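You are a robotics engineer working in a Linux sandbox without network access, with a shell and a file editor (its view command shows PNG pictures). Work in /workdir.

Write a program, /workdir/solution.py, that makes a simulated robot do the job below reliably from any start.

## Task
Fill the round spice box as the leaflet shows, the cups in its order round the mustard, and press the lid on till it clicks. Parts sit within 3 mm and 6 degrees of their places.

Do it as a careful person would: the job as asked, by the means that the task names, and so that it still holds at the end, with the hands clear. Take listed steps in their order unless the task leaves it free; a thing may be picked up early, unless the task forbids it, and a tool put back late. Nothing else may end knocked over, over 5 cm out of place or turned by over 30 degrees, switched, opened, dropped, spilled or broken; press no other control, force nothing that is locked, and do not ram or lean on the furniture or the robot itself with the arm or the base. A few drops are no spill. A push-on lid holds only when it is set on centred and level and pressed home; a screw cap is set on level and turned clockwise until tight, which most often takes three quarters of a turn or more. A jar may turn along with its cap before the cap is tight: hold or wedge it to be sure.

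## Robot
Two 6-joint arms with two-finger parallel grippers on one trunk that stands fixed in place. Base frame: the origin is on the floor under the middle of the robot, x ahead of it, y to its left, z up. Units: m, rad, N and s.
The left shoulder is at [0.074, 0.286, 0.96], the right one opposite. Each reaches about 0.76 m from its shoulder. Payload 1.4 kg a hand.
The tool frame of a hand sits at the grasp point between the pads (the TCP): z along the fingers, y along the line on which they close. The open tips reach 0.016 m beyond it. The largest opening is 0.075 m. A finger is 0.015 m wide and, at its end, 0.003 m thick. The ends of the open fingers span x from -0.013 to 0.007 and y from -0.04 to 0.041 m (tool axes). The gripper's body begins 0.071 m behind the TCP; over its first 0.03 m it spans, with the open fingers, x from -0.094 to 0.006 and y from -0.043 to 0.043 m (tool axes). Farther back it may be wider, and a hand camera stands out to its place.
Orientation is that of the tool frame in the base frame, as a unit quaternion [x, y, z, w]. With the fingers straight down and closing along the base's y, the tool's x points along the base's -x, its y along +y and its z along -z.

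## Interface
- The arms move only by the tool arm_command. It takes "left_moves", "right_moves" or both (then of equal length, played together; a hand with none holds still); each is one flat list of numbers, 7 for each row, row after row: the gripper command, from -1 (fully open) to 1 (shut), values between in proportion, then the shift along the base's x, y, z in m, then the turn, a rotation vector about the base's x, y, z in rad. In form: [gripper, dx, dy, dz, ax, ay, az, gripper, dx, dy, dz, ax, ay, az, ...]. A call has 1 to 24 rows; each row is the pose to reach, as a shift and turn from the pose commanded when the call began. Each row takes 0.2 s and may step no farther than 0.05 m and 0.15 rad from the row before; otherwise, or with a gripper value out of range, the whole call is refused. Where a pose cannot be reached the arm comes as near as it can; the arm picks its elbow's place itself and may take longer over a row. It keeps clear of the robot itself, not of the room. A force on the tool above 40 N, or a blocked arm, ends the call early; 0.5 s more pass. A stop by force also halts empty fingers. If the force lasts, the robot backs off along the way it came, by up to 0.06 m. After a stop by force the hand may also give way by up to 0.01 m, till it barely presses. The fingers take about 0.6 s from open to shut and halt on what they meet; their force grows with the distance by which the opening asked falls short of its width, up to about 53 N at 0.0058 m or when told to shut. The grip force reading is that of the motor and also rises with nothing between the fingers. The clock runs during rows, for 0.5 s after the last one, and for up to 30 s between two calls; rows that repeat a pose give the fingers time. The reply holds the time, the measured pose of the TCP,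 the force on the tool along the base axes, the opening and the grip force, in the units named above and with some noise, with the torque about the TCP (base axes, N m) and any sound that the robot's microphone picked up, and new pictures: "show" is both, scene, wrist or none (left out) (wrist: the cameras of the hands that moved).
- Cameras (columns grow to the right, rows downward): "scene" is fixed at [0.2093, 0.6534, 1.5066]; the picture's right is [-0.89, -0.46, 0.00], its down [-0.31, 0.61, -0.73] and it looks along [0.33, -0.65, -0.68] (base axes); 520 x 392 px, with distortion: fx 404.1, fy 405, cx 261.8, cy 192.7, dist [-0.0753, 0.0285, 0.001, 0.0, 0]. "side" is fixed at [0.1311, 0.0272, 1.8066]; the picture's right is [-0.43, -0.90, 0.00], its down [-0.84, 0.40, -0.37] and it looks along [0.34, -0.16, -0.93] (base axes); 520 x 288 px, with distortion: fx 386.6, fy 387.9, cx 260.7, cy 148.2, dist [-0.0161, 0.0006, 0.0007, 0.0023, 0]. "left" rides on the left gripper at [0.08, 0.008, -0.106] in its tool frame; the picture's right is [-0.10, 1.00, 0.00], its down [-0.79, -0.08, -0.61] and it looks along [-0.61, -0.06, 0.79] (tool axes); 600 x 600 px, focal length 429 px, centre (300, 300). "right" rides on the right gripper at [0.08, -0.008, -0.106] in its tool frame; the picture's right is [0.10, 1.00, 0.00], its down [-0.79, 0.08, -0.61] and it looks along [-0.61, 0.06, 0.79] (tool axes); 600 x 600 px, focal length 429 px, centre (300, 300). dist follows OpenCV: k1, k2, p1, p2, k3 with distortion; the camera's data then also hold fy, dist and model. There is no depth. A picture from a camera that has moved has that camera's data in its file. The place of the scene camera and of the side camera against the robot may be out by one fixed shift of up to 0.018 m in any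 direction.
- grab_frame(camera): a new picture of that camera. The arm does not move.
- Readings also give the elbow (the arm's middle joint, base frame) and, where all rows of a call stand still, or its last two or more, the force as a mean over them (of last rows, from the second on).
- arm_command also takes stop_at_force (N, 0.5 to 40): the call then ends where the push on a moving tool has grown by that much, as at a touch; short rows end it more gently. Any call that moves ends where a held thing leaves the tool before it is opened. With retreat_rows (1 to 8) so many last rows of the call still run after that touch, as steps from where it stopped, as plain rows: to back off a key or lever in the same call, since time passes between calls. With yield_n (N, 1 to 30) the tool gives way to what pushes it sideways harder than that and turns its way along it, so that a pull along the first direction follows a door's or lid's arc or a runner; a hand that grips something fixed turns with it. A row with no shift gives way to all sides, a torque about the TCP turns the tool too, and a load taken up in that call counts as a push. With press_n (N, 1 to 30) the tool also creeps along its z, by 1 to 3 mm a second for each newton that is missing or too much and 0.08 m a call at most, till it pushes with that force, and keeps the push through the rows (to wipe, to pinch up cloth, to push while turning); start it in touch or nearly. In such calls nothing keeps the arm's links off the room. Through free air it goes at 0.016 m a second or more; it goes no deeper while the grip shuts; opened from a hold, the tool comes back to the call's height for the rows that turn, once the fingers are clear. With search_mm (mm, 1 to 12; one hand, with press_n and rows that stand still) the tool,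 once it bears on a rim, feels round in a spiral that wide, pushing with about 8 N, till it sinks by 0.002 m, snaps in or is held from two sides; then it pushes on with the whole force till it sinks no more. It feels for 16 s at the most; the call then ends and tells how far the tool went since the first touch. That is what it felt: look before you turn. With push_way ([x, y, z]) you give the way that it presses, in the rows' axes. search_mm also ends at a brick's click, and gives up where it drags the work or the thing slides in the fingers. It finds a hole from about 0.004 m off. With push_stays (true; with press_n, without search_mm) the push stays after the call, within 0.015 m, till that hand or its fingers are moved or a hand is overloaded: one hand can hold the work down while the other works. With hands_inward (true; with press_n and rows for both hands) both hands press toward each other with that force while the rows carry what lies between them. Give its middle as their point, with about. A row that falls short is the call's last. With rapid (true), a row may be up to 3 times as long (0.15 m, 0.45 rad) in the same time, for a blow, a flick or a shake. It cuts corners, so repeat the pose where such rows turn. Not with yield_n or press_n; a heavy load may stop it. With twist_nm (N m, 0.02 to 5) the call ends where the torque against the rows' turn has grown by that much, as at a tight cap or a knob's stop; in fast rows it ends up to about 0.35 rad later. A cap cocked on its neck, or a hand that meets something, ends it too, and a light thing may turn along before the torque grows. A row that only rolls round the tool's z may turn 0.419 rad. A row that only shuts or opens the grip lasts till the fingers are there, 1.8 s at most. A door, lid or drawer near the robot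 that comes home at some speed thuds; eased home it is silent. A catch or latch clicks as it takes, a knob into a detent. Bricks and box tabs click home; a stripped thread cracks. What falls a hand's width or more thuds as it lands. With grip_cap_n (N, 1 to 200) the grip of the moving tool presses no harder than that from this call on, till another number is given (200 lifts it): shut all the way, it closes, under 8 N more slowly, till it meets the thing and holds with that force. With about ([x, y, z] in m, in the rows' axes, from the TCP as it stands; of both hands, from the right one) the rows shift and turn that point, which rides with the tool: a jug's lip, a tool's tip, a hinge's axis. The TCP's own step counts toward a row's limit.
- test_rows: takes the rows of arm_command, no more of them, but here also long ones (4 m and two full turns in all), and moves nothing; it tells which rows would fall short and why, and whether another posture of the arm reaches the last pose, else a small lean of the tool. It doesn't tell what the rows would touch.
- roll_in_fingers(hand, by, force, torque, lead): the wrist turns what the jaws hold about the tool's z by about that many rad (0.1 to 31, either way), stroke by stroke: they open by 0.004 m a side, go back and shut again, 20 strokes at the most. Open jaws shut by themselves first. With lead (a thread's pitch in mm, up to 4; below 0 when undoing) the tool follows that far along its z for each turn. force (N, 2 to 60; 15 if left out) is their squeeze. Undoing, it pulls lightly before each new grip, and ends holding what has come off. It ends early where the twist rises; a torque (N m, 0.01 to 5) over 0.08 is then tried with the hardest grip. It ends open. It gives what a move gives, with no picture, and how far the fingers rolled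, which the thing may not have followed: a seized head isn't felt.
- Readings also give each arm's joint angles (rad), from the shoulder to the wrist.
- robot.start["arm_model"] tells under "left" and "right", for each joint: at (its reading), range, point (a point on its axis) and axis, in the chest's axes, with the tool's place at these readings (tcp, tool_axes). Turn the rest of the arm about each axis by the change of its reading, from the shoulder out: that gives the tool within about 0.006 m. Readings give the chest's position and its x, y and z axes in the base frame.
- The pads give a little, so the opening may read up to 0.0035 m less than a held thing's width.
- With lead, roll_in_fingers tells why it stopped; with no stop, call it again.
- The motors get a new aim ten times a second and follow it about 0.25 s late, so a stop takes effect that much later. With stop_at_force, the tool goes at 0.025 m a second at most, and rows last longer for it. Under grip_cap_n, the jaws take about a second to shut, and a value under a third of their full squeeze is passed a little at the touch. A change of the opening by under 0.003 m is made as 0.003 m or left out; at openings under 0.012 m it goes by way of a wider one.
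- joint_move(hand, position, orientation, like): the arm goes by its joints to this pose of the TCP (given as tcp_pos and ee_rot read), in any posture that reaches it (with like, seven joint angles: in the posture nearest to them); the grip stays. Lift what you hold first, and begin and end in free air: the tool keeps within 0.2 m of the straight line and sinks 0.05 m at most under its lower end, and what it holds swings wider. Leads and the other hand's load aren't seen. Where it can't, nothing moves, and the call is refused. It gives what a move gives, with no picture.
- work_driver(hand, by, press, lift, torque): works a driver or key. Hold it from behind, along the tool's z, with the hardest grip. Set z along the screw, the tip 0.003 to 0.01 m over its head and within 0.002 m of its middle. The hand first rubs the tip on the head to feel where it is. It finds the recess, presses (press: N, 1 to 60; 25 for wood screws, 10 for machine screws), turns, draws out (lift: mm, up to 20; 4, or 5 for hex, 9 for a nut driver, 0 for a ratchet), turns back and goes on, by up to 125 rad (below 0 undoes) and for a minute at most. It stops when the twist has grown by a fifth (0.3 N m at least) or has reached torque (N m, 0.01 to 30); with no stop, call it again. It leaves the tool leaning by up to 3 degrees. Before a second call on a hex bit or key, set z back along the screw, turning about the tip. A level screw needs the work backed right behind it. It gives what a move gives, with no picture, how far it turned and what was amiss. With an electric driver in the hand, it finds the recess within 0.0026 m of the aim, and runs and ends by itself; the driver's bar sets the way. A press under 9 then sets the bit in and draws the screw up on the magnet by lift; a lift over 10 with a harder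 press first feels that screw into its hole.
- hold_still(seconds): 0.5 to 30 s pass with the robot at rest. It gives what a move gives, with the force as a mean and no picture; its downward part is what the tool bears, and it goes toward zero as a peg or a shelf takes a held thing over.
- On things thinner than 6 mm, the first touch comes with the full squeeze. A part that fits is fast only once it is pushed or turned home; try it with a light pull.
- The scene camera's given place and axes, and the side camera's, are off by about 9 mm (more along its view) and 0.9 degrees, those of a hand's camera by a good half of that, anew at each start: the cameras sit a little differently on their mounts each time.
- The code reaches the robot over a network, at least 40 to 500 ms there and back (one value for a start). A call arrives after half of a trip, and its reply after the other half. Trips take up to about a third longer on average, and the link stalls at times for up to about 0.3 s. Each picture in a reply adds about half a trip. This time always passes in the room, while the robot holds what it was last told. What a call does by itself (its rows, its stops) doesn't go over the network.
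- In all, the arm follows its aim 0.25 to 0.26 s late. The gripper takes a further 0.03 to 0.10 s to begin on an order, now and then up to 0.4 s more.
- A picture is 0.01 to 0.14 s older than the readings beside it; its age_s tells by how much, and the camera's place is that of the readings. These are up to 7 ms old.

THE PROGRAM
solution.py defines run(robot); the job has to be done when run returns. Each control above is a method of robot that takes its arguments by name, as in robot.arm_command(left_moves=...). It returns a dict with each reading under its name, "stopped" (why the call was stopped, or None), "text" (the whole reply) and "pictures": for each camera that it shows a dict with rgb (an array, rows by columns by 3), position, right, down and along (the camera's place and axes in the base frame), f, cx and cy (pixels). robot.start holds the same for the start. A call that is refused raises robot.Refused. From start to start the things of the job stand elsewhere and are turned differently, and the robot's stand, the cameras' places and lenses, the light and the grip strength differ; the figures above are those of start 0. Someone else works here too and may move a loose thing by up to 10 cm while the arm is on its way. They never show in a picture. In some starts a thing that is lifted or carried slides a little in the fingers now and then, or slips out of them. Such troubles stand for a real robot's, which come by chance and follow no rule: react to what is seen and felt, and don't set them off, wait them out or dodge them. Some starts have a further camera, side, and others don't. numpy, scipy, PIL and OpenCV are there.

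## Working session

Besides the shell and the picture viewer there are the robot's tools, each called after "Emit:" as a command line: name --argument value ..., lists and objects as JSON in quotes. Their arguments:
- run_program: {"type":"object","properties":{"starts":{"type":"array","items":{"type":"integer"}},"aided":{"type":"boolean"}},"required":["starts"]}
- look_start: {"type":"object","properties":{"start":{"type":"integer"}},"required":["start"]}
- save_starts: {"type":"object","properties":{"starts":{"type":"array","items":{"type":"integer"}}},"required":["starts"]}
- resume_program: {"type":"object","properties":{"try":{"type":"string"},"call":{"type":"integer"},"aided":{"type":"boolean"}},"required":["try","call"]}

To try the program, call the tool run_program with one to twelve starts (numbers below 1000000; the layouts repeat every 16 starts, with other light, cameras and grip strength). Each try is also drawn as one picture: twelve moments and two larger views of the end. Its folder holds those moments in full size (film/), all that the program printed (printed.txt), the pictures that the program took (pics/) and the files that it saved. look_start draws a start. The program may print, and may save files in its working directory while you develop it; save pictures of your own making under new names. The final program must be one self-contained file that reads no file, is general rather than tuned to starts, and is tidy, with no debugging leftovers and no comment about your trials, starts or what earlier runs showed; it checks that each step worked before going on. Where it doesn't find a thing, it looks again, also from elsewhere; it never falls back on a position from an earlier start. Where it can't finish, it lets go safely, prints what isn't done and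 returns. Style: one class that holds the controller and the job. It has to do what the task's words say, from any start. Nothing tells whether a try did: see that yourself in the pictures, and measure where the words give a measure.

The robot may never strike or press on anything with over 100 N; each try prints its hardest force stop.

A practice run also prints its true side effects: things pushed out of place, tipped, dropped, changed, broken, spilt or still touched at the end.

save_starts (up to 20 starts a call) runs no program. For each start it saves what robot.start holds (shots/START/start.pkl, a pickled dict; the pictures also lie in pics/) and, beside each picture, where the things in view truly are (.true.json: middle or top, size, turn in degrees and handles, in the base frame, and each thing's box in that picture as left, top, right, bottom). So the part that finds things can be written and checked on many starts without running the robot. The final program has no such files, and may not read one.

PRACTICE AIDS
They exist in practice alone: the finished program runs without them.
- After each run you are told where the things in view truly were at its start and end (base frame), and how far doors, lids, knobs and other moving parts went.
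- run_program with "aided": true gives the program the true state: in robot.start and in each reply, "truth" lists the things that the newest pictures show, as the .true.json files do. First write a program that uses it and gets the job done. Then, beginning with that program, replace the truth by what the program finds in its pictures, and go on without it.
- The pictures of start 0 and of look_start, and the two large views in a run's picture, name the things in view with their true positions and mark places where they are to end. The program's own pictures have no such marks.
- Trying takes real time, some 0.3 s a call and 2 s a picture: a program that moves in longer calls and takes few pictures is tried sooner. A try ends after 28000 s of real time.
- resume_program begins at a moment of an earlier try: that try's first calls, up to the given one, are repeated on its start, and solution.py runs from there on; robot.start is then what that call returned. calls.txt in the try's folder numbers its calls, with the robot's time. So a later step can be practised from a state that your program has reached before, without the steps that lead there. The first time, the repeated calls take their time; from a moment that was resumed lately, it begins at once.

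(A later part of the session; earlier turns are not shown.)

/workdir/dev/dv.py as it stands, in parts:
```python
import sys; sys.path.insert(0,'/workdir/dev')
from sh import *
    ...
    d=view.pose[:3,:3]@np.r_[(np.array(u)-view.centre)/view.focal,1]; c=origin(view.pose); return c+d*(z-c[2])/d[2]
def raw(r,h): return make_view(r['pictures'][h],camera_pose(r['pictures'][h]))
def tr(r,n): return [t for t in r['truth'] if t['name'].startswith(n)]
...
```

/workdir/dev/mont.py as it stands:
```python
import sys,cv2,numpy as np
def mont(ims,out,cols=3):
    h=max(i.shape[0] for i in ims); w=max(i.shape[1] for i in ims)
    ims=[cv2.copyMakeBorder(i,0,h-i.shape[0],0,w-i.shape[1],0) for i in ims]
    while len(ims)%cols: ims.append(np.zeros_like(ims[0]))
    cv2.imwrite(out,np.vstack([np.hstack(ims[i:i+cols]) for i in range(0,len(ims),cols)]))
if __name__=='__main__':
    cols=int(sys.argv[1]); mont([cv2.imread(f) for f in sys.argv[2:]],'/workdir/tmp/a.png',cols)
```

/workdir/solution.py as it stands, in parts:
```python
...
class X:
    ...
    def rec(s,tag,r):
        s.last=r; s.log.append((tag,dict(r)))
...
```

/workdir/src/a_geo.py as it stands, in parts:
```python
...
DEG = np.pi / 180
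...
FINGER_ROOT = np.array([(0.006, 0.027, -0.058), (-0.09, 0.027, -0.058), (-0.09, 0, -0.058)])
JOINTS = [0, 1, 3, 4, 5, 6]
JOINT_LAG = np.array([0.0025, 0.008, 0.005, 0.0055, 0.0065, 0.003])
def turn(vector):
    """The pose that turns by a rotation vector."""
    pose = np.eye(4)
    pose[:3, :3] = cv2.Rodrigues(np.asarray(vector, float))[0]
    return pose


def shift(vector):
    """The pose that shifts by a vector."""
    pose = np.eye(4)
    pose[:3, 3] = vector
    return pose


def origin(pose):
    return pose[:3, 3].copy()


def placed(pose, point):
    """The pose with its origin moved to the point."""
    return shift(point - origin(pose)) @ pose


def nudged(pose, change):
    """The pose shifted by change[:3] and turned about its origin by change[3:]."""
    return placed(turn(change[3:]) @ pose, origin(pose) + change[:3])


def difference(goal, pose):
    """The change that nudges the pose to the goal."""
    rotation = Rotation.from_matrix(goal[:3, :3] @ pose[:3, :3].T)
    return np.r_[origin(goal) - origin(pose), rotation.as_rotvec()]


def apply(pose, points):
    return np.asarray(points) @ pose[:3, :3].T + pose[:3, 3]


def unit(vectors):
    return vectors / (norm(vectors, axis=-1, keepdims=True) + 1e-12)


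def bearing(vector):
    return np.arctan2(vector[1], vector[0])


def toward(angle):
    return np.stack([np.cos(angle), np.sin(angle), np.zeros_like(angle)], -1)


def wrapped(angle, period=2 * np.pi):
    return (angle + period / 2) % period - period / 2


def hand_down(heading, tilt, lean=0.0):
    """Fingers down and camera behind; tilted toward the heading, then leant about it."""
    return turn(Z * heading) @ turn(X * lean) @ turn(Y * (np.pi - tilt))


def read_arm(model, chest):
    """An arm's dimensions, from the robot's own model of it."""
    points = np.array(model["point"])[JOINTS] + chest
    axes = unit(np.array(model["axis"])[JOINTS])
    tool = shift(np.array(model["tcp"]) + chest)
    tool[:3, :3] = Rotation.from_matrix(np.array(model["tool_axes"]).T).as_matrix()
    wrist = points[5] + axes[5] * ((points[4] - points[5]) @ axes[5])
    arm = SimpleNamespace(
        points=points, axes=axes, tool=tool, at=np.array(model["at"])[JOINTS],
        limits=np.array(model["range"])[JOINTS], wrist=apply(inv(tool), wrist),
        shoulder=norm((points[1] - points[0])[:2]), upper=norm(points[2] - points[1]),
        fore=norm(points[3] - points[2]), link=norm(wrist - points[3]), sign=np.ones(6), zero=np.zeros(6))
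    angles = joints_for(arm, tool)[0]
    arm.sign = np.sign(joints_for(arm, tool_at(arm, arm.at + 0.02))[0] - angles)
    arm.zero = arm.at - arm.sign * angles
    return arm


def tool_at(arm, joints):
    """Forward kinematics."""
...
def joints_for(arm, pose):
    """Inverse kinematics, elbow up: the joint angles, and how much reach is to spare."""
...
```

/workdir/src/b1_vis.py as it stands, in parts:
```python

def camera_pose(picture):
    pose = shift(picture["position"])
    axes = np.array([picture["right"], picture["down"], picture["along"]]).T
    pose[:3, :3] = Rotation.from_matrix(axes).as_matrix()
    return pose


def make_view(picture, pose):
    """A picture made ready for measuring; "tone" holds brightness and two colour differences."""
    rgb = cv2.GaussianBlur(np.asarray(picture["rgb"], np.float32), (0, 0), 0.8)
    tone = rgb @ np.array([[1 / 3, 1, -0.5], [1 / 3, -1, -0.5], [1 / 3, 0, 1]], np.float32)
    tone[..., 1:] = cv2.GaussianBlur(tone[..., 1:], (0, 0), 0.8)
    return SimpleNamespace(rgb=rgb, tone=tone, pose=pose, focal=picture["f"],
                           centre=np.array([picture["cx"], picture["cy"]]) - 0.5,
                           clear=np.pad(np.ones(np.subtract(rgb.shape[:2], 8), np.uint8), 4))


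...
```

View /workdir/tmp/a.png

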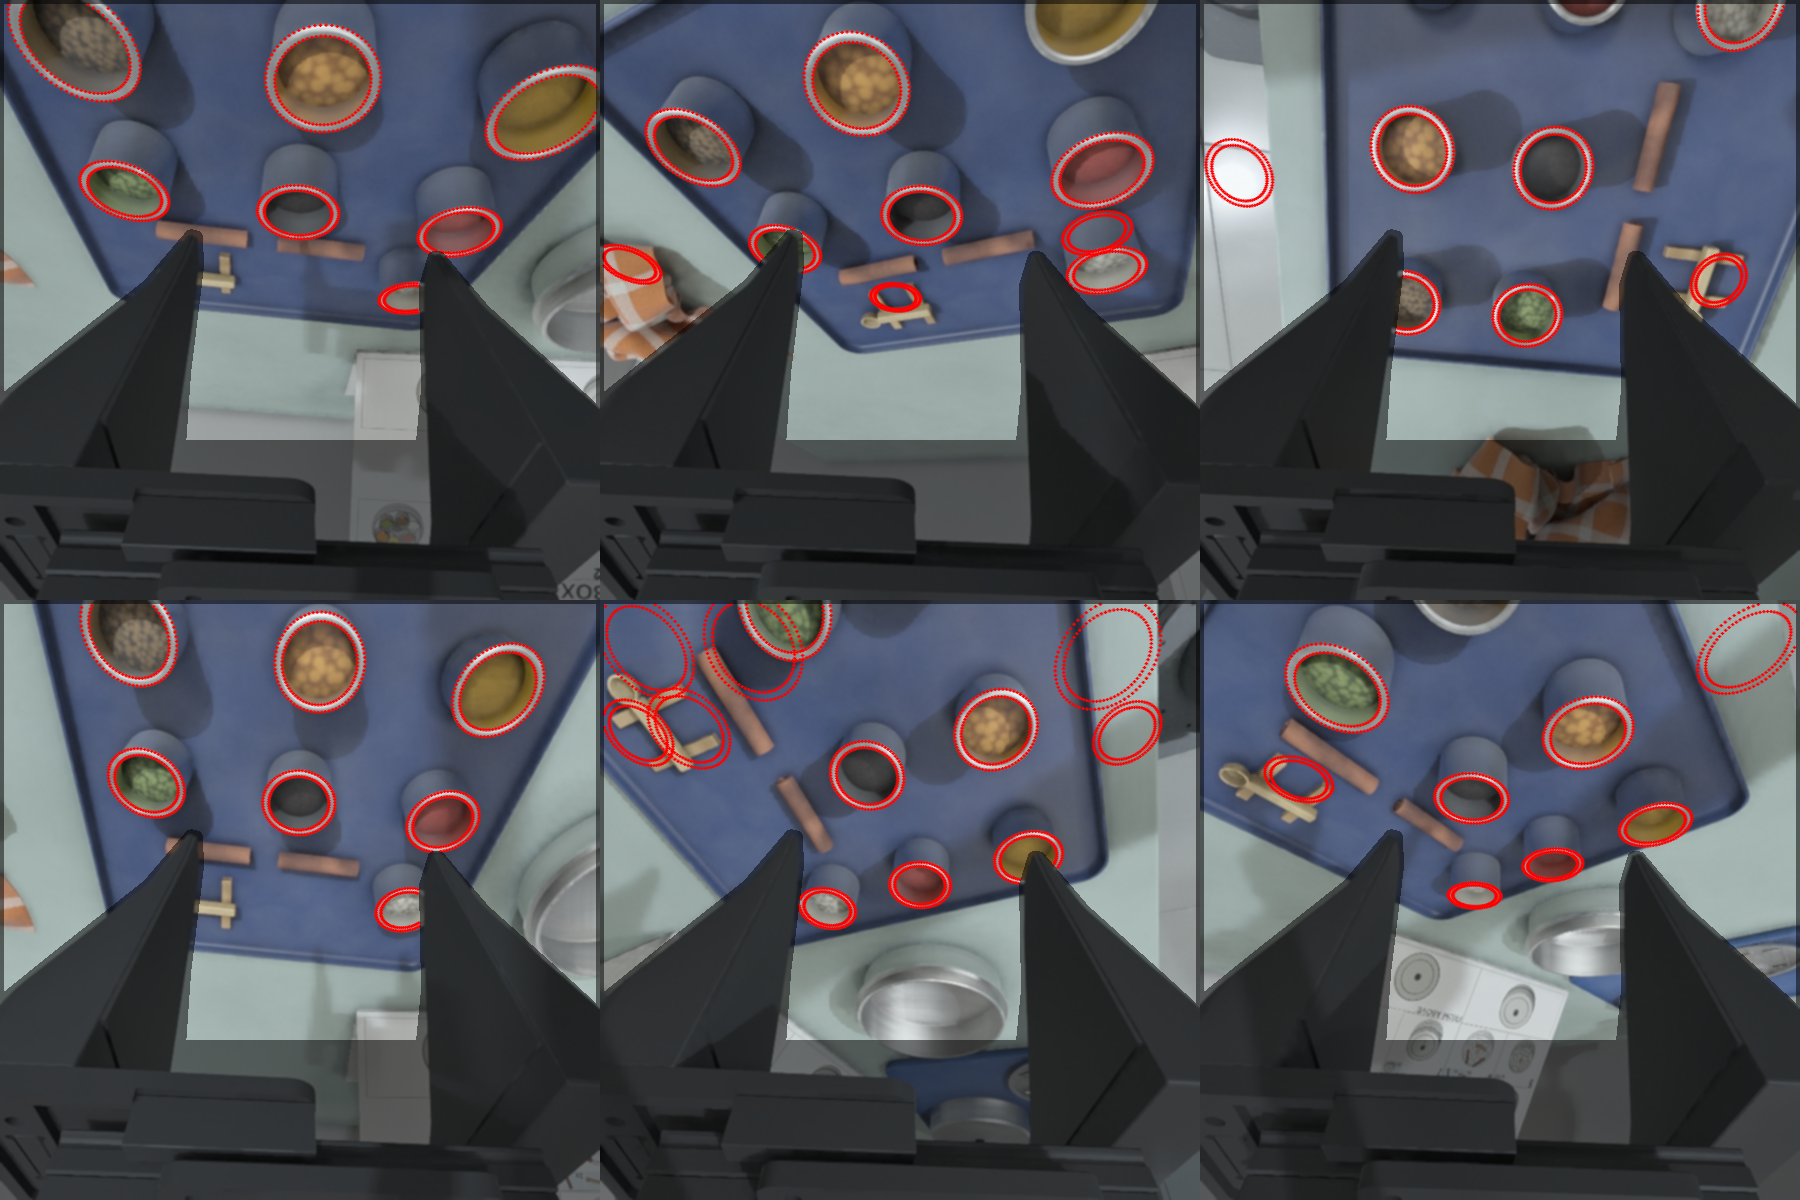

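```bash
cd /workdir; cat >> src/a_geo.py <<'E'


def leeway(arm, pose):
    """About how far the pose is from being out of the arm's reach."""
    angles, spare = joints_for(arm, pose)
    room = np.minimum(angles - arm.offsets - arm.limits[:, 0], arm.limits[:, 1] + arm.offsets - angles)
    return min(spare - 0.008, 0.15 * (room.min() - 0.04))


def pulled_in(arm, pose):
    """The pose, drawn toward the arm's foot as far as it takes to reach it."""
    for _ in range(150):
        inward = (arm.points[0] - origin(pose)) * (1, 1, 0)
        if leeway(arm, pose) >= 0 or norm(inward) < 0.25:
            break
        pose = shift(0.002 * unit(inward)) @ pose
    return pose


def path(arm, start, end, pace):
    """The tool's poses along a straight line between two sets of joint angles."""
    first, last = tool_at(arm, start), tool_at(arm, end)
    spin = (end - start)[0] - (end - start)[5]
    spin += wrapped(bearing(last[:3, 1]) - bearing(first[:3, 1]) - spin)
    change = difference(placed(turn(-spin * Z) @ last, origin(last)), first)
    count = int(max(norm(change[:3]) / pace, (abs(spin) + norm(change[3:])) / 0.13)) + 1
    between = [nudged(nudged(first, change * share), np.r_[0, 0, 0, spin * share * Z])
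               for share in np.arange(1, count) / count]
    return [first] + [pulled_in(arm, pose) for pose in between] + [last]
E
python3 - <<'E'
s=open('/workdir/src/a_geo.py').read()
s=s.replace('''def read_arm(model, chest):
    """An arm's dimensions, from the robot's own model of it."""
''','''def read_tool(reading, hand):
    """The tool's pose as the motors tell it."""
    return placed(turn(Rotation.from_quat(reading[hand + "_ee_rot"]).as_rotvec()), reading[hand + "_tcp_pos"])


def read_camera(picture):
    axes = np.array([picture["right"], picture["down"], picture["along"]]).T
    return placed(turn(Rotation.from_matrix(axes).as_rotvec()), picture["position"])


def read_arm(start, hand):
    """An arm's dimensions, from the robot's own model of it, and its state."""
    model, chest = start["arm_model"][hand], np.array(start["chest position"])
''')
s=s.replace('''sign=np.ones(6), zero=np.zeros(6))''','''sign=np.ones(6), zero=np.zeros(6),
        hand=hand, mount=inv(read_tool(start, hand)) @ read_camera(start["pictures"][hand]),
        offsets=np.zeros(6), lag=np.zeros(6), opening=WIDE_OPEN)''')
s=s.replace('JOINTS = [','WIDE_OPEN = 0.075\nJOINTS = [')
open('/workdir/src/a_geo.py','w').write(s)
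s=open('/workdir/src/b1_vis.py').read()
i=s.index('def camera_pose'); j=s.index('def make_view'); s=s[:i]+s[j:]
open('/workdir/src/b1_vis.py','w').write(s)
E
sed -i 's/camera_pose/read_camera/' dev/dv.py
cat > dev/rec.py <<'E'


import pickle, time, traceback
class Recorder:
    def __init__(s, robot):
        s._r=robot; s.start=robot.start; s.Refused=robot.Refused; s.log=[]; s.tag=''; s.T={}; s.extra=None; s._rec('start',{},robot.start)
    def _rec(s,name,kw,r):
        d=dict(r); d['call']=(name,kw); d['extra']=s.extra
        d['pictures']={c:{**p,'rgb':cv2.imencode('.png',np.asarray(p['rgb']),[cv2.IMWRITE_PNG_COMPRESSION,1])[1].tobytes()} for c,p in r.get('pictures',{}).items()}
        tag=s.tag or '/'.join(f.name for f in traceback.extract_stack()[-9:-3] if f.name not in('run','main','<module>','f'))
        s.log.append((tag,d))
        st=[t for t in r.get('truth',[]) if t['name']=='cinnamon stick']
        for t in r.get('truth',[]): s.T[t['name']]=t
        if len(st)==2: s.T['s0'],s.T['s1']=st
    def c(s,n): return np.array([t for k,t in s.T.items() if k.startswith(n)][0]['centre'])
    def __getattr__(s,name):
        def f(**kw):
            r=getattr(s._r,name)(**kw); s._rec(name,kw,r); return r
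        return f
    def save(s): pickle.dump(s.log,open('log.pkl','wb'))
E
cat > dev/e7.py <<'E'


class J:
    def __init__(self, robot):
        self.robot=robot; self.reading=robot.start
        self.arms={h:read_arm(robot.start,h) for h in('left','right')}; self.arm=self.arms['right']; self.band=JOINT_LAG
    def joints(self):
        return joints_for(self.arm, read_tool(self.reading, self.arm.hand))[0]
    def motors(self):
        return np.array(self.reading[self.arm.hand + "_joint angles"])[JOINTS]
    def move(self, goal, pace=0.03, opening=None, rest=1, show="none", **options):
        arm = self.arm
        arm.opening = arm.opening if opening is None else opening
        now, motors = self.joints(), self.motors()
        aim = joints_for(arm, pulled_in(arm, goal))[0] - arm.offsets
        lag = np.clip(arm.lag + 4 * (aim - now), -self.band, self.band)
        poses = path(arm, now + arm.lag, aim + lag, pace)
        poses += poses[-1:] * rest
        self.robot.extra=dict(aim=aim,now=now,lag0=arm.lag,lag=lag)
        for first in range(0, len(poses) - 1, 22):
            rows = [[1 - 2 * arm.opening / WIDE_OPEN, *difference(pose, poses[first])] for pose in poses[first + 1:first + 23]]
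            self.reading = self.robot.arm_command(**{arm.hand + "_moves": np.ravel(rows).tolist()}, show=show if first + 23 >= len(poses) else "none", **options)
            if self.reading["stopped"] or 'out of reach' in self.reading['text']:
                print('!!',self.robot.tag,self.reading['stopped'],[l for l in self.reading['text'].split('\n') if 'reach' in l]); break
        arm.lag = np.clip(aim + lag - now - self.motors() + motors, -self.band, self.band)
    def at(self,point,heading,tilt,lean,dist):
        arm=self.arm
        T=hand_down(bearing(point-arm.points[0])+heading*DEG,tilt*DEG,lean*DEG)
        T=shift(point-apply(T@arm.mount,dist*unit(np.array([0,-0.35,1]))))@T
        T[2,3]=max(T[2,3],0.835)
        self.move(T,0.04,show='wrist')
def run(robot):
    R=Recorder(robot); j=J(R)
    try:
        j.arm=j.arms['left']; R.tag='park'; j.move(placed(hand_down(0,0),j.arm.points[0]*(1,1,0)+(0.3,0,0.96)),0.04,show='wrist')
        j.arm=arm=j.arms['right']
        for sw in (-20,10,40):
            R.tag='sweep'; j.move(placed(hand_down(sw*DEG,0),arm.points[0]*(1,1,0)+0.40*toward(sw*DEG)+0.93*Z),0.04,show='wrist')
        c=np.mean([t['centre'] for k,t in R.T.items() if k.endswith('cup')],0)+0.018*Z
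        R.tag='cal'
        for a in ((80,0,-10,.2),(45,15,10,.2),(0,-8,0,.2),(0,25,0,.22),(-45,15,-10,.2),(-80,0,10,.2),(0,0,20,.16),(0,0,-20,.16)): j.at(c,*a)
        R.tag='box'; j.at(R.c('round'),0,5,0,.25); j.at(R.c('round'),0,15,0,.18)
        R.tag='spoon'; j.at(R.c('little'),0,10,0,.22);  j.at(R.c('little'),80,5,-15,.16)
        j.arm=arm=j.arms['left']
        for sw in (15,-15):
            R.tag='sweep'; j.move(placed(hand_down(sw*DEG,0),arm.points[0]*(1,1,0)+0.40*toward(sw*DEG)+0.93*Z),0.04,show='wrist')
        R.tag='plate'; j.at(R.c('inner'),0,0,0,.24); j.at(R.c('inner'),20,12,0,.16)
        R.tag='lid'; j.at(R.c('spice box lid'),0,8,0,.24); j.at(R.c('spice box lid'),0,20,0,.16)
        if abs(R.start['right_tcp_pos'][0]*1e4)%4<1 or STEPS:
            j.arm=arm=j.arms['right']; rng=np.random.default_rng(1)
            T=placed(hand_down(0.2,0.25),np.array([0.52,-0.2,0.85]))
            for k in (0,0.6,1.0):
                j.band=JOINT_LAG*k; arm.lag=np.clip(arm.lag,-j.band,j.band); E=[]
                for i in range(8):
                    G=shift(rng.normal(size=3)*0.008)@T; e=[]
                    for n in range(3):
                        R.tag='step %.1f %d'%(k,n); j.move(G,0.01); e.append(difference(G,read_tool(j.reading,'right'))[:3]*1000)
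                    E.append(e)
                print(k,np.sqrt(np.mean(np.square(E),0)).round(2).tolist())
    finally: R.save()
E
cat > dev/sh.py <<'E'
import sys,pickle,glob,cv2,numpy as np
sys.path.insert(0,'/workdir/dev')
from mont import mont
class Pic(dict):
    def __getitem__(s,k):
        v=dict.__getitem__(s,k)
        return cv2.imdecode(np.frombuffer(v,np.uint8),1) if isinstance(v,bytes) else v
def load(n):
    L=pickle.load(open(glob.glob(f'/workdir/runs/{int(n):03d}_*/log.pkl')[0],'rb'))
    for _,r in L: r['pictures']={c:Pic(p) for c,p in r.get('pictures',{}).items()}
    return L
if __name__=='__main__':
    L=load(sys.argv[1]); ims=[]
    for i in sys.argv[3:]:
        for c,p in L[int(i)][1]['pictures'].items():
            im=p['rgb'][:440,:,::-1].copy(); cv2.putText(im,f'{i} {L[int(i)][0]}',(5,im.shape[0]-10),0,0.6,(0,255,255),1); ims.append(im)
    mont(ims,'/workdir/tmp/a.png',int(sys.argv[2]))
E
(cat src/a_geo.py dev/rec.py dev/e7.py; echo STEPS=1) > solution.py; cat > tmp/t4.py <<'E'
import sys; sys.path.insert(0,'dev')
from dv import *
st=load(7)[0][1]; arm=read_arm(st,'right')
for hd,t,l in ((0,0,0),(60,0,0),(80,5,15),(80,5,-15)):
    T=placed(hand_down(hd*DEG,t*DEG,l*DEG),np.array([.45,-.3,.85])); print(joints_for(arm,T),T[:3,2])
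E
python3 tmp/t4.py
```

```text
(array([0.  , 0.71, 1.38, 1.05, 1.57, 0.  ]), np.float64(0.08205053217265645)) [ 0.  0. -1.]
(array([ 0.09,  0.63,  1.52,  1.  ,  1.57, -0.95]), np.float64(0.10130333048479284)) [ 0.  0. -1.]
(array([ 0.05,  0.81,  1.23,  1.34,  1.43, -1.35]), np.float64(0.06215205235934601)) [-0.24  0.13 -0.96]
(array([ 0.1 ,  0.36,  1.96,  0.55,  1.56, -1.3 ]), np.float64(0.17844467500200778)) [ 0.27  0.04 -0.96]
```

Emit:
run_program --starts '[100]' --aided true

```text
start 100: the program ran to its end; ended at 126 s after 94 calls; force stops 0; side effects: none; picture: runs/009_start100/film.png
truly, at the start (base frame, m): round spice box middle [0.537, -0.008, 0.764], turned -78.0 degrees; mustard cup middle [0.493, -0.29, 0.762], turned -88.0 degrees; turmeric cup middle [0.405, -0.193, 0.762], turned -88.0 degrees; chilli powder cup middle [0.489, -0.19, 0.762], turned -88.0 degrees; urad dal cup middle [0.574, -0.188, 0.762], turned -88.0 degrees; cumin cup middle [0.411, -0.393, 0.762], turned -88.0 degrees; fennel cup middle [0.496, -0.39, 0.762], turned -88.0 degrees; chana dal cup middle [0.408, -0.293, 0.762], turned -88.0 degrees; inner plate middle [0.431, 0.205, 0.755], turned -89.0 degrees; cinnamon stick middle [0.562, -0.263, 0.751], turned -88.0 degrees; cinnamon stick middle [0.565, -0.353, 0.751], turned -88.0 degrees; little spice spoon middle [0.625, -0.361, 0.754], turned -88.0 degrees; spice box lid middle [0.582, 0.34, 0.773], turned -89.0 degrees; dishcloth middle [0.556, -0.597, 0.759], its own corners [[0.514, -0.574, 0.741], [0.511, -0.653, 0.747], [0.653, -0.644, 0.742], [0.7, -0.522, 0.741]], 27% lying open; blue tray middle [0.51, 0.275, 0.747], turned -89.0 degrees; navy tray middle [0.518, -0.29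, 0.747], turned -88.0 degrees
truly, at the end (base frame, m): round spice box middle [0.537, -0.008, 0.764], turned -78.0 degrees; mustard cup middle [0.493, -0.29, 0.762], turned -88.0 degrees; turmeric cup middle [0.405, -0.193, 0.762], turned -88.0 degrees; chilli powder cup middle [0.489, -0.19, 0.762], turned -88.0 degrees; urad dal cup middle [0.574, -0.188, 0.762], turned -88.0 degrees; cumin cup middle [0.411, -0.393, 0.762], turned -88.0 degrees; fennel cup middle [0.496, -0.39, 0.762], turned -88.0 degrees; chana dal cup middle [0.408, -0.293, 0.762], turned -88.0 degrees; inner plate middle [0.431, 0.205, 0.755], turned -89.0 degrees; cinnamon stick middle [0.562, -0.263, 0.751], turned -88.0 degrees; cinnamon stick middle [0.565, -0.353, 0.751], turned -88.0 degrees; little spice spoon middle [0.625, -0.361, 0.754], turned -88.0 degrees; spice box lid middle [0.582, 0.34, 0.773], turned -89.0 degrees; blue tray middle [0.51, 0.275, 0.747], turned -89.0 degrees; navy tray middle [0.518, -0.29, 0.747], turned -88.0 degrees; spice box leaflet middle [0.847, -0.013, 0.873], turned -95.0 degrees
0 [[1.21, 1.12, 3.34], [0.71, 0.81, 0.96], [1.15, 0.6, 1.72]]
0.6 [[0.68, 1.02, 2.3], [0.62, 0.51, 1.12], [0.58, 0.49, 1.21]]
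1.0 [[1.31, 0.82, 1.35], [0.63, 0.57, 1.3], [0.95, 0.59, 1.26]]
```

```bash
cd /workdir; cat > tmp/t5.py <<'E'
import sys; sys.path.insert(0,'dev')
from dv import *
L=load(9); st=L[0][1]; h='right'; arm=read_arm(st,h)
C=read_tool(st,h); out=[]
for tag,r in L[1:]:
    kw=r['call'][1]
    if h+'_moves' not in kw: continue
    C=nudged(C,np.array(kw[h+'_moves'][-6:]))
    out.append((tag,joints_for(arm,C)[0],np.array(r[h+'_joint angles'])[JOINTS]))
lag=np.array([a-b for _,a,b in out])*1000
print('min',lag.min(0),'max',lag.max(0))
for i in range(len(out)-27,len(out)):
    print(out[i][0],'dcmd',((out[i][1]-out[i-1][1])*1000).round().astype(int).tolist(),'dq',((out[i][2]-out[i-1][2])*1000).round().astype(int).tolist(),'lag',lag[i].round().astype(int).tolist())
E
python3 tmp/t5.py
```

```text
min [ -4.48 -19.01 -15.19 -13.93  -9.39  -6.24] max [ 6.09 13.1  18.06 14.36 10.56 10.49]
step 0.6 0 dcmd [15, 25, -18, -2, 6, 18] dq [16, 7, -11, -4, 0, 12] lag [4, 8, 1, -5, 8, 6]
step 0.6 1 dcmd [-3, 9, 7, -4, 2, 0] dq [0, 13, 4, -5, 7, 4] lag [1, 5, 4, -4, 3, 3]
step 0.6 2 dcmd [-1, -8, -7, 9, -6, -2] dq [0, 0, -5, 7, 0, 0] lag [1, -4, 2, -2, -3, 0]
step 1.0 0 dcmd [16, 27, -59, 40, 2, 14] dq [12, 14, -54, 33, -4, 10] lag [4, 9, -4, 5, 4, 5]
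step 1.0 1 dcmd [0, 1, -2, 3, 7, -1] dq [2, 8, -9, 7, 6, 0] lag [3, 2, 4, 1, 5, 3]
step 1.0 2 dcmd [-5, -15, 6, -7, -13, -6] dq [-2, -3, 3, 0, -6, -5] lag [0, -10, 7, -6, -2, 3]
step 1.0 0 dcmd [8, -47, 103, -61, 13, 11] dq [3, -49, 107, -59, 6, 10] lag [5, -8, 3, -7, 5, 4]
step 1.0 1 dcmd [-7, 9, -10, -1, -13, -8] dq [-3, 2, -2, -7, -9, -7] lag [0, -2, -5, -1, 0, 2]
step 1.0 2 dcmd [6, 8, -2, 11, 15, 8] dq [3, 3, -12, 17, 7, 9] lag [4, 4, 5, -6, 8, 1]
step 1.0 0 dcmd [-41, 33, -105, 70, -23, -40] dq [-36, 30, -93, 60, -12, -38] lag [-2, 7, -7, 3, -3, -1]
step 1.0 1 dcmd [-1, 4, -5, 4, 13, -2] dq [-2, 2, -5, 3, 5, -2] lag [-1, 9, -7, 4, 5, -1]
step 1.0 2 dcmd [4, 1, 1, -5, -3, 4] dq [3, 7, -7, 0, 0, 2] lag [0, 3, 1, -1, 2, 1]
step 1.0 0 dcmd [-4, -40, 91, -65, -5, 1] dq [-3, -18, 77, -52, -4, -2] lag [-1, -19, 15, -14, 0, 4]
step 1.0 1 dcmd [6, -12, 13, -7, 10, 2] dq [3, -21, 23, -18, 6, 2] lag [2, -10, 5, -3, 4, 4]
step 1.0 2 dcmd [-7, 14, -7, 7, -13, -8] dq [-3, 0, 0, 6, -6, 0] lag [-1, 4, -2, -2, -3, -3]
step 1.0 0 dcmd [31, 26, -19, -14, 18, 29] dq [26, 28, -27, -6, 11, 19] lag [3, 2, 6, -10, 4, 7]
step 1.0 1 dcmd [1, -10, 11, 1, -12, 3] dq [0, 0, 7, -3, -7, 2] lag [4, -8, 11, -7, -1, 8]
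step 1.0 2 dcmd [-2, -5, 0, 8, 12, 1] dq [0, -5, 14, -3, 9, 3] lag [1, -8, -3, 4, 2, 6]
step 1.0 0 dcmd [5, -44, 55, -19, -11, 3] dq [2, -47, 51, -14, -6, 0] lag [4, -5, 1, -1, -3, 8]
step 1.0 1 dcmd [1, 15, -8, 8, 13, 1] dq [2, 5, -9, 10, 6, 7] lag [4, 5, 2, -2, 4, 2]
step 1.0 2 dcmd [-6, 2, 9, -10, -13, -5] dq [-4, 0, 9, -10, -7, -2] lag [2, 8, 2, -2, -2, -1]
step 1.0 0 dcmd [10, 62, -77, 21, 15, 0] dq [5, 61, -65, 14, 3, -3] lag [6, 9, -10, 5, 11, 3]
step 1.0 1 dcmd [3, 1, -8, 1, 1, 7] dq [6, 7, -19, 5, 5, 2] lag [3, 3, 1, 1, 6, 7]
step 1.0 2 dcmd [-4, -16, 10, -12, -12, 2] dq [-4, 0, 2, -2, -7, 5] lag [3, -13, 9, -9, 2, 5]
step 1.0 0 dcmd [11, -11, -34, 48, 13, 8] dq [11, -14, -26, 40, 9, 5] lag [3, -9, 1, -1, 6, 8]
step 1.0 1 dcmd [-5, 6, 10, -12, -12, -8] dq [-2, 0, 9, -12, -3, 0] lag [0, -3, 2, -1, -3, 0]
step 1.0 2 dcmd [0, 8, -11, 11, 4, -1] dq [-2, 0, 1, 2, 0, 0] lag [2, 5, -10, 9, 1, -1]
```

```bash
cd /workdir; sed -i 's/^JOINT_LAG = .*/JOINT_LAG = np.array([0.0017, 0.0055, 0.0035, 0.0035, 0.0035, 0.0015])/' src/a_geo.py; sed -i 's/if abs(R.start.*or STEPS:/if STEPS:/' dev/e7.py; (cat src/a_geo.py dev/rec.py dev/e7.py; echo STEPS=0) > solution.py
```

```text
(no output)
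```

Emit:
run_program --starts '[101,102,103,105,107,109,110]' --aided true

```text
start 101: the program ran to its end; ended at 49 s after 22 calls; force stops 0; side effects: none; picture: runs/010_start101/film.png
truly, at the start (base frame, m): round spice box middle [0.562, -0.017, 0.764], turned -90.0 degrees; mustard cup middle [0.495, -0.28, 0.762], turned -90.0 degrees; turmeric cup middle [0.41, -0.18, 0.762], turned -90.0 degrees; chilli powder cup middle [0.495, -0.18, 0.762], turned -90.0 degrees; urad dal cup middle [0.58, -0.18, 0.762], turned -90.0 degrees; cumin cup middle [0.41, -0.38, 0.762], turned -90.0 degrees; fennel cup middle [0.495, -0.38, 0.762], turned -90.0 degrees; chana dal cup middle [0.41, -0.28, 0.762], turned -90.0 degrees; inner plate middle [0.425, 0.275, 0.755], turned -95.0 degrees; cinnamon stick middle [0.565, -0.255, 0.751], turned -90.0 degrees; cinnamon stick middle [0.565, -0.345, 0.751], turned -90.0 degrees; little spice spoon middle [0.625, -0.355, 0.754], turned -90.0 degrees; spice box lid middle [0.59, 0.392, 0.773], turned -95.0 degrees; blue tray middle [0.511, 0.335, 0.747], turned -95.0 degrees; dishcloth middle [0.556, -0.597, 0.759], its own corners [[0.514, -0.574, 0.741], [0.511, -0.653, 0.747], [0.653, -0.644, 0.742], [0.7, -0.522, 0.741]], 27% lying open; navy tray middle [0.52, -0.28, 0.747], turned -90.0 degrees
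truly, at the end (base frame, m): round spice box middle [0.562, -0.017, 0.764], turned -90.0 degrees; mustard cup middle [0.495, -0.28, 0.762], turned -90.0 degrees; turmeric cup middle [0.41, -0.18, 0.762], turned -90.0 degrees; chilli powder cup middle [0.495, -0.18, 0.762], turned -90.0 degrees; urad dal cup middle [0.58, -0.18, 0.762], turned -90.0 degrees; cumin cup middle [0.41, -0.38, 0.762], turned -90.0 degrees; fennel cup middle [0.495, -0.38, 0.762], turned -90.0 degrees; chana dal cup middle [0.41, -0.28, 0.762], turned -90.0 degrees; inner plate middle [0.425, 0.275, 0.755], turned -95.0 degrees; cinnamon stick middle [0.565, -0.255, 0.751], turned -90.0 degrees; cinnamon stick middle [0.565, -0.345, 0.751], turned -90.0 degrees; little spice spoon middle [0.625, -0.355, 0.754], turned -90.0 degrees; spice box lid middle [0.59, 0.392, 0.773], turned -95.0 degrees; navy tray middle [0.52, -0.28, 0.747], turned -90.0 degrees; blue tray middle [0.511, 0.335, 0.747], turned -95.0 degrees; dishcloth middle [0.556, -0.597, 0.759], its own corners [[0.514, -0.574, 0.741], [0.511, -0.653, 0.747], [0.653, -0.644, 0.742], [0.7, -0.522, 0.741]], 27% lying open

start 102: the program ran to its end; ended at 55 s after 22 calls; force stops 0; side effects: none; picture: runs/010_start102/film.png
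truly, at the start (base frame, m): round spice box middle [0.547, -0.012, 0.764], turned -77.0 degrees; mustard cup middle [0.495, -0.317, 0.762], turned -89.0 degrees; turmeric cup middle [0.408, -0.219, 0.762], turned -89.0 degrees; chilli powder cup middle [0.493, -0.217, 0.762], turned -89.0 degrees; urad dal cup middle [0.578, -0.216, 0.762], turned -89.0 degrees; cumin cup middle [0.412, -0.419, 0.762], turned -89.0 degrees; fennel cup middle [0.497, -0.417, 0.762], turned -89.0 degrees; chana dal cup middle [0.41, -0.319, 0.762], turned -89.0 degrees; inner plate middle [0.438, 0.225, 0.755], turned -87.0 degrees; cinnamon stick middle [0.564, -0.291, 0.751], turned -89.0 degrees; cinnamon stick middle [0.566, -0.381, 0.751], turned -89.0 degrees; little spice spoon middle [0.626, -0.39, 0.754], turned -89.0 degrees; spice box lid middle [0.584, 0.366, 0.773], turned -87.0 degrees; blue tray middle [0.514, 0.297, 0.747], turned -87.0 degrees; dishcloth middle [0.556, -0.597, 0.759], its own corners [[0.514, -0.574, 0.741], [0.511, -0.653, 0.747], [0.653, -0.644, 0.742], [0.7, -0.522, 0.741]], 27% lying open; navy tray middle [0.52, -0.317, 0.747], turned -89.0 degrees
truly, at the end (base frame, m): round spice box middle [0.547, -0.012, 0.764], turned -77.0 degrees; mustard cup middle [0.495, -0.317, 0.762], turned -89.0 degrees; turmeric cup middle [0.408, -0.219, 0.762], turned -89.0 degrees; chilli powder cup middle [0.493, -0.217, 0.762], turned -89.0 degrees; urad dal cup middle [0.578, -0.216, 0.762], turned -89.0 degrees; cumin cup middle [0.412, -0.419, 0.762], turned -89.0 degrees; fennel cup middle [0.497, -0.417, 0.762], turned -89.0 degrees; chana dal cup middle [0.41, -0.319, 0.762], turned -89.0 degrees; inner plate middle [0.438, 0.225, 0.755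], turned -87.0 degrees; cinnamon stick middle [0.564, -0.291, 0.751], turned -89.0 degrees; cinnamon stick middle [0.566, -0.381, 0.751], turned -89.0 degrees; little spice spoon middle [0.626, -0.39, 0.754], turned -89.0 degrees; spice box lid middle [0.584, 0.366, 0.773], turned -87.0 degrees; navy tray middle [0.52, -0.317, 0.747], turned -89.0 degrees; blue tray middle [0.514, 0.297, 0.747], turned -87.0 degrees; dishcloth middle [0.556, -0.597, 0.759], its own corners [[0.514, -0.574, 0.741], [0.511, -0.653, 0.747], [0.653, -0.644, 0.742], [0.7, -0.522, 0.741]], 27% lying open

start 103: the program ran to its end; ended at 52 s after 22 calls; force stops 0; side effects: none; picture: runs/010_start103/film.png
truly, at the start (base frame, m): round spice box middle [0.564, -0.049, 0.764], turned -68.0 degrees; mustard cup middle [0.491, -0.35, 0.762], turned -87.0 degrees; turmeric cup middle [0.401, -0.255, 0.762], turned -87.0 degrees; chilli powder cup middle [0.485, -0.25, 0.762], turned -87.0 degrees; urad dal cup middle [0.57, -0.246, 0.762], turned -87.0 degrees; cumin cup middle [0.412, -0.455, 0.762], turned -87.0 degrees; fennel cup middle [0.497, -0.45, 0.762], turned -87.0 degrees; chana dal cup middle [0.406, -0.355, 0.762], turned -87.0 degrees; inner plate middle [0.43, 0.204, 0.755], turned -92.0 degrees; cinnamon stick middle [0.56, -0.321, 0.751], turned -87.0 degrees; cinnamon stick middle [0.565, -0.411, 0.751], turned -87.0 degrees; little spice spoon middle [0.625, -0.418, 0.754], turned -87.0 degrees; spice box lid middle [0.587, 0.331, 0.773], turned -92.0 degrees; blue tray middle [0.512, 0.27, 0.747], turned -92.0 degrees; navy tray middle [0.516, -0.349, 0.747], turned -87.0 degrees
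truly, at the end (base frame, m): round spice box middle [0.564, -0.049, 0.764], turned -68.0 degrees; mustard cup middle [0.491, -0.35, 0.762], turned -87.0 degrees; turmeric cup middle [0.401, -0.255, 0.762], turned -87.0 degrees; chilli powder cup middle [0.485, -0.25, 0.762], turned -87.0 degrees; urad dal cup middle [0.57, -0.246, 0.762], turned -87.0 degrees; cumin cup middle [0.412, -0.455, 0.762], turned -87.0 degrees; fennel cup middle [0.497, -0.45, 0.762], turned -87.0 degrees; chana dal cup middle [0.406, -0.355, 0.762], turned -87.0 degrees; inner plate middle [0.43, 0.204, 0.755], turned -92.0 degrees; cinnamon stick middle [0.56, -0.321, 0.751], turned -87.0 degrees; cinnamon stick middle [0.565, -0.411, 0.751], turned -87.0 degrees; little spice spoon middle [0.625, -0.418, 0.754], turned -87.0 degrees; spice box lid middle [0.587, 0.331, 0.773], turned -92.0 degrees; navy tray middle [0.516, -0.349, 0.747], turned -87.0 degrees; blue tray middle [0.512, 0.27, 0.747], turned -92.0 degrees; dishcloth middle [0.556, -0.647, 0.759], its own corners [[0.514, -0.624, 0.741], [0.511, -0.703, 0.747], [0.653, -0.694, 0.742], [0.7, -0.572, 0.741]], 27% lying open

start 105: the program ran to its end; ended at 49 s after 22 calls; force stops 0; side effects: none; picture: runs/010_start105/film.png
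truly, at the start (base frame, m): round spice box middle [0.53, -0.041, 0.764], turned -91.0 degrees; mustard cup middle [0.494, -0.317, 0.762], turned -92.0 degrees; turmeric cup middle [0.412, -0.215, 0.762], turned -92.0 degrees; chilli powder cup middle [0.497, -0.217, 0.762], turned -92.0 degrees; urad dal cup middle [0.582, -0.219, 0.762], turned -92.0 degrees; cumin cup middle [0.406, -0.414, 0.762], turned -92.0 degrees; fennel cup middle [0.491, -0.417, 0.762], turned -92.0 degrees; chana dal cup middle [0.409, -0.314, 0.762], turned -92.0 degrees; inner plate middle [0.419, 0.174, 0.755], turned -92.0 degrees; cinnamon stick middle [0.565, -0.294, 0.751], turned -92.0 degrees; cinnamon stick middle [0.562, -0.384, 0.751], turned -92.0 degrees; little spice spoon middle [0.622, -0.395, 0.754], turned -92.0 degrees; spice box lid middle [0.577, 0.301, 0.773], turned -92.0 degrees; blue tray middle [0.501, 0.239, 0.747], turned -92.0 degrees; dishcloth middle [0.556, -0.647, 0.759], its own corners [[0.514, -0.624, 0.741], [0.511, -0.703, 0.747], [0.653, -0.694, 0.742], [0.7, -0.572, 0.741]], 27% lying open; navy tray middle [0.519, -0.317, 0.747], turned -92.0 degrees
truly, at the end (base frame, m): round spice box middle [0.53, -0.041, 0.764], turned -91.0 degrees; mustard cup middle [0.503, -0.288, 0.762], turned -89.0 degrees; turmeric cup middle [0.412, -0.215, 0.762], turned -92.0 degrees; chilli powder cup middle [0.497, -0.217, 0.762], turned -92.0 degrees; urad dal cup middle [0.582, -0.219, 0.762], turned -92.0 degrees; cumin cup middle [0.406, -0.414, 0.762], turned -92.0 degrees; fennel cup middle [0.491, -0.417, 0.762], turned -92.0 degrees; chana dal cup middle [0.409, -0.314, 0.762], turned -92.0 degrees; inner plate middle [0.419, 0.174, 0.755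], turned -92.0 degrees; cinnamon stick middle [0.565, -0.294, 0.751], turned -92.0 degrees; cinnamon stick middle [0.562, -0.384, 0.751], turned -92.0 degrees; little spice spoon middle [0.622, -0.395, 0.754], turned -92.0 degrees; spice box lid middle [0.577, 0.301, 0.773], turned -92.0 degrees; blue tray middle [0.501, 0.239, 0.747], turned -92.0 degrees; navy tray middle [0.519, -0.317, 0.747], turned -92.0 degrees; dishcloth middle [0.556, -0.647, 0.759], its own corners [[0.514, -0.624, 0.741], [0.511, -0.703, 0.747], [0.653, -0.694, 0.742], [0.7, -0.572, 0.741]], 27% lying open

start 107: the program ran to its end; ended at 54 s after 22 calls; force stops 0; side effects: none; picture: runs/010_start107/film.png
truly, at the start (base frame, m): round spice box middle [0.53, 0.049, 0.764], turned -77.0 degrees; mustard cup middle [0.495, -0.23, 0.762], turned -90.0 degrees; turmeric cup middle [0.41, -0.13, 0.762], turned -90.0 degrees; chilli powder cup middle [0.495, -0.13, 0.762], turned -90.0 degrees; urad dal cup middle [0.58, -0.13, 0.762], turned -90.0 degrees; cumin cup middle [0.41, -0.33, 0.762], turned -90.0 degrees; fennel cup middle [0.495, -0.33, 0.762], turned -90.0 degrees; chana dal cup middle [0.41, -0.23, 0.762], turned -90.0 degrees; inner plate middle [0.419, 0.278, 0.755], turned -91.0 degrees; cinnamon stick middle [0.565, -0.205, 0.751], turned -90.0 degrees; cinnamon stick middle [0.565, -0.295, 0.751], turned -90.0 degrees; little spice spoon middle [0.625, -0.305, 0.754], turned -90.0 degrees; spice box lid middle [0.575, 0.407, 0.773], turned -91.0 degrees; dishcloth middle [0.556, -0.547, 0.759], its own corners [[0.514, -0.524, 0.741], [0.511, -0.603, 0.747], [0.653, -0.594, 0.742], [0.7, -0.472, 0.741]], 27% lying open; blue tray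 middle [0.5, 0.344, 0.747], turned -91.0 degrees
truly, at the end (base frame, m): round spice box middle [0.53, 0.049, 0.764], turned -77.0 degrees; mustard cup middle [0.495, -0.23, 0.762], turned -90.0 degrees; turmeric cup middle [0.41, -0.13, 0.762], turned -90.0 degrees; chilli powder cup middle [0.495, -0.13, 0.762], turned -90.0 degrees; urad dal cup middle [0.58, -0.13, 0.762], turned -90.0 degrees; cumin cup middle [0.41, -0.33, 0.762], turned -90.0 degrees; fennel cup middle [0.495, -0.33, 0.762], turned -90.0 degrees; chana dal cup middle [0.41, -0.23, 0.762], turned -90.0 degrees; inner plate middle [0.419, 0.278, 0.755], turned -91.0 degrees; cinnamon stick middle [0.565, -0.205, 0.751], turned -90.0 degrees; cinnamon stick middle [0.565, -0.295, 0.751], turned -90.0 degrees; little spice spoon middle [0.625, -0.305, 0.754], turned -90.0 degrees; spice box lid middle [0.575, 0.407, 0.773], turned -91.0 degrees; blue tray middle [0.5, 0.344, 0.747], turned -91.0 degrees; navy tray middle [0.52, -0.23, 0.747], turned -90.0 degrees; dishcloth middle [0.556, -0.547, 0.759], its own corners [[0.514, -0.524, 0.741], [0.511, -0.603, 0.747], [0.653, -0.594, 0.742], [0.7, -0.472, 0.741]], 27% lying open

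start 109: the program ran to its end; ended at 50 s after 22 calls; force stops 0; side effects: none; picture: runs/010_start109/film.png
truly, at the start (base frame, m): round spice box middle [0.529, 0.054, 0.764], turned -72.0 degrees; mustard cup middle [0.494, -0.243, 0.762], turned -87.0 degrees; turmeric cup middle [0.405, -0.147, 0.762], turned -87.0 degrees; chilli powder cup middle [0.49, -0.143, 0.762], turned -87.0 degrees; urad dal cup middle [0.575, -0.14, 0.762], turned -87.0 degrees; cumin cup middle [0.414, -0.347, 0.762], turned -87.0 degrees; fennel cup middle [0.499, -0.343, 0.762], turned -87.0 degrees; chana dal cup middle [0.409, -0.247, 0.762], turned -87.0 degrees; inner plate middle [0.443, 0.289, 0.755], turned -89.0 degrees; cinnamon stick middle [0.563, -0.215, 0.751], turned -87.0 degrees; cinnamon stick middle [0.567, -0.305, 0.751], turned -87.0 degrees; little spice spoon middle [0.628, -0.312, 0.754], turned -87.0 degrees; spice box lid middle [0.594, 0.425, 0.773], turned -89.0 degrees; dishcloth middle [0.556, -0.547, 0.759], its own corners [[0.514, -0.524, 0.741], [0.511, -0.603, 0.747], [0.653, -0.594, 0.742], [0.7, -0.472, 0.741]], 27% lying open; blue tray middle [0.521, 0.359, 0.747], turned -89.0 degrees; navy tray middle [0.519, -0.242, 0.747], turned -87.0 degrees
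truly, at the end (base frame, m): round spice box middle [0.529, 0.054, 0.764], turned -72.0 degrees; mustard cup middle [0.494, -0.243, 0.762], turned -87.0 degrees; turmeric cup middle [0.405, -0.147, 0.762], turned -87.0 degrees; chilli powder cup middle [0.49, -0.143, 0.762], turned -87.0 degrees; urad dal cup middle [0.575, -0.14, 0.762], turned -87.0 degrees; cumin cup middle [0.414, -0.347, 0.762], turned -87.0 degrees; fennel cup middle [0.499, -0.343, 0.762], turned -87.0 degrees; chana dal cup middle [0.409, -0.247, 0.762], turned -87.0 degrees; inner plate middle [0.443, 0.289, 0.755], turned -89.0 degrees; cinnamon stick middle [0.563, -0.215, 0.751], turned -87.0 degrees; cinnamon stick middle [0.567, -0.305, 0.751], turned -87.0 degrees; little spice spoon middle [0.628, -0.312, 0.754], turned -87.0 degrees; spice box lid middle [0.594, 0.425, 0.773], turned -89.0 degrees; blue tray middle [0.521, 0.359, 0.747], turned -89.0 degrees; navy tray middle [0.519, -0.242, 0.747], turned -87.0 degrees; dishcloth middle [0.556, -0.547, 0.759], its own corners [[0.514, -0.524, 0.741], [0.511, -0.603, 0.747], [0.653, -0.594, 0.742], [0.7, -0.472, 0.741]], 27% lying open

start 110: the program ran to its end; ended at 49 s after 22 calls; force stops 0; side effects: none; picture: runs/010_start110/film.png
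truly, at the start (base frame, m): round spice box middle [0.522, 0.093, 0.764], turned -90.0 degrees; mustard cup middle [0.495, -0.18, 0.762], turned -90.0 degrees; turmeric cup middle [0.41, -0.08, 0.762], turned -90.0 degrees; chilli powder cup middle [0.495, -0.08, 0.762], turned -90.0 degrees; urad dal cup middle [0.58, -0.08, 0.762], turned -90.0 degrees; cumin cup middle [0.41, -0.28, 0.762], turned -90.0 degrees; fennel cup middle [0.495, -0.28, 0.762], turned -90.0 degrees; chana dal cup middle [0.41, -0.18, 0.762], turned -90.0 degrees; inner plate middle [0.422, 0.311, 0.755], turned -92.0 degrees; cinnamon stick middle [0.565, -0.155, 0.751], turned -90.0 degrees; cinnamon stick middle [0.565, -0.245, 0.751], turned -90.0 degrees; little spice spoon middle [0.625, -0.255, 0.754], turned -90.0 degrees; spice box lid middle [0.581, 0.437, 0.773], turned -92.0 degrees; blue tray middle [0.505, 0.376, 0.747], turned -92.0 degrees; dishcloth middle [0.556, -0.496, 0.759], its own corners [[0.515, -0.474, 0.741], [0.511, -0.553, 0.747], [0.653, -0.544, 0.742], [0.7, -0.421, 0.741]], 27% lying open; navy tray middle [0.52, -0.18, 0.747], turned -90.0 degrees
truly, at the end (base frame, m): round spice box middle [0.522, 0.093, 0.764], turned -90.0 degrees; mustard cup middle [0.495, -0.18, 0.762], turned -90.0 degrees; turmeric cup middle [0.41, -0.08, 0.762], turned -90.0 degrees; chilli powder cup middle [0.495, -0.08, 0.762], turned -90.0 degrees; urad dal cup middle [0.58, -0.08, 0.762], turned -90.0 degrees; cumin cup middle [0.41, -0.28, 0.762], turned -90.0 degrees; fennel cup middle [0.495, -0.28, 0.762], turned -90.0 degrees; chana dal cup middle [0.41, -0.18, 0.762], turned -90.0 degrees; inner plate middle [0.422, 0.311, 0.755], turned -92.0 degrees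; cinnamon stick middle [0.565, -0.155, 0.751], turned -90.0 degrees; cinnamon stick middle [0.565, -0.245, 0.751], turned -90.0 degrees; little spice spoon middle [0.625, -0.255, 0.754], turned -90.0 degrees; spice box lid middle [0.581, 0.437, 0.773], turned -92.0 degrees; navy tray middle [0.52, -0.18, 0.747], turned -90.0 degrees; blue tray middle [0.505, 0.376, 0.747], turned -92.0 degrees; dishcloth middle [0.556, -0.496, 0.759], its own corners [[0.515, -0.474, 0.741], [0.511, -0.553, 0.747], [0.653, -0.544, 0.742], [0.7, -0.421, 0.741]], 27% lying open
```

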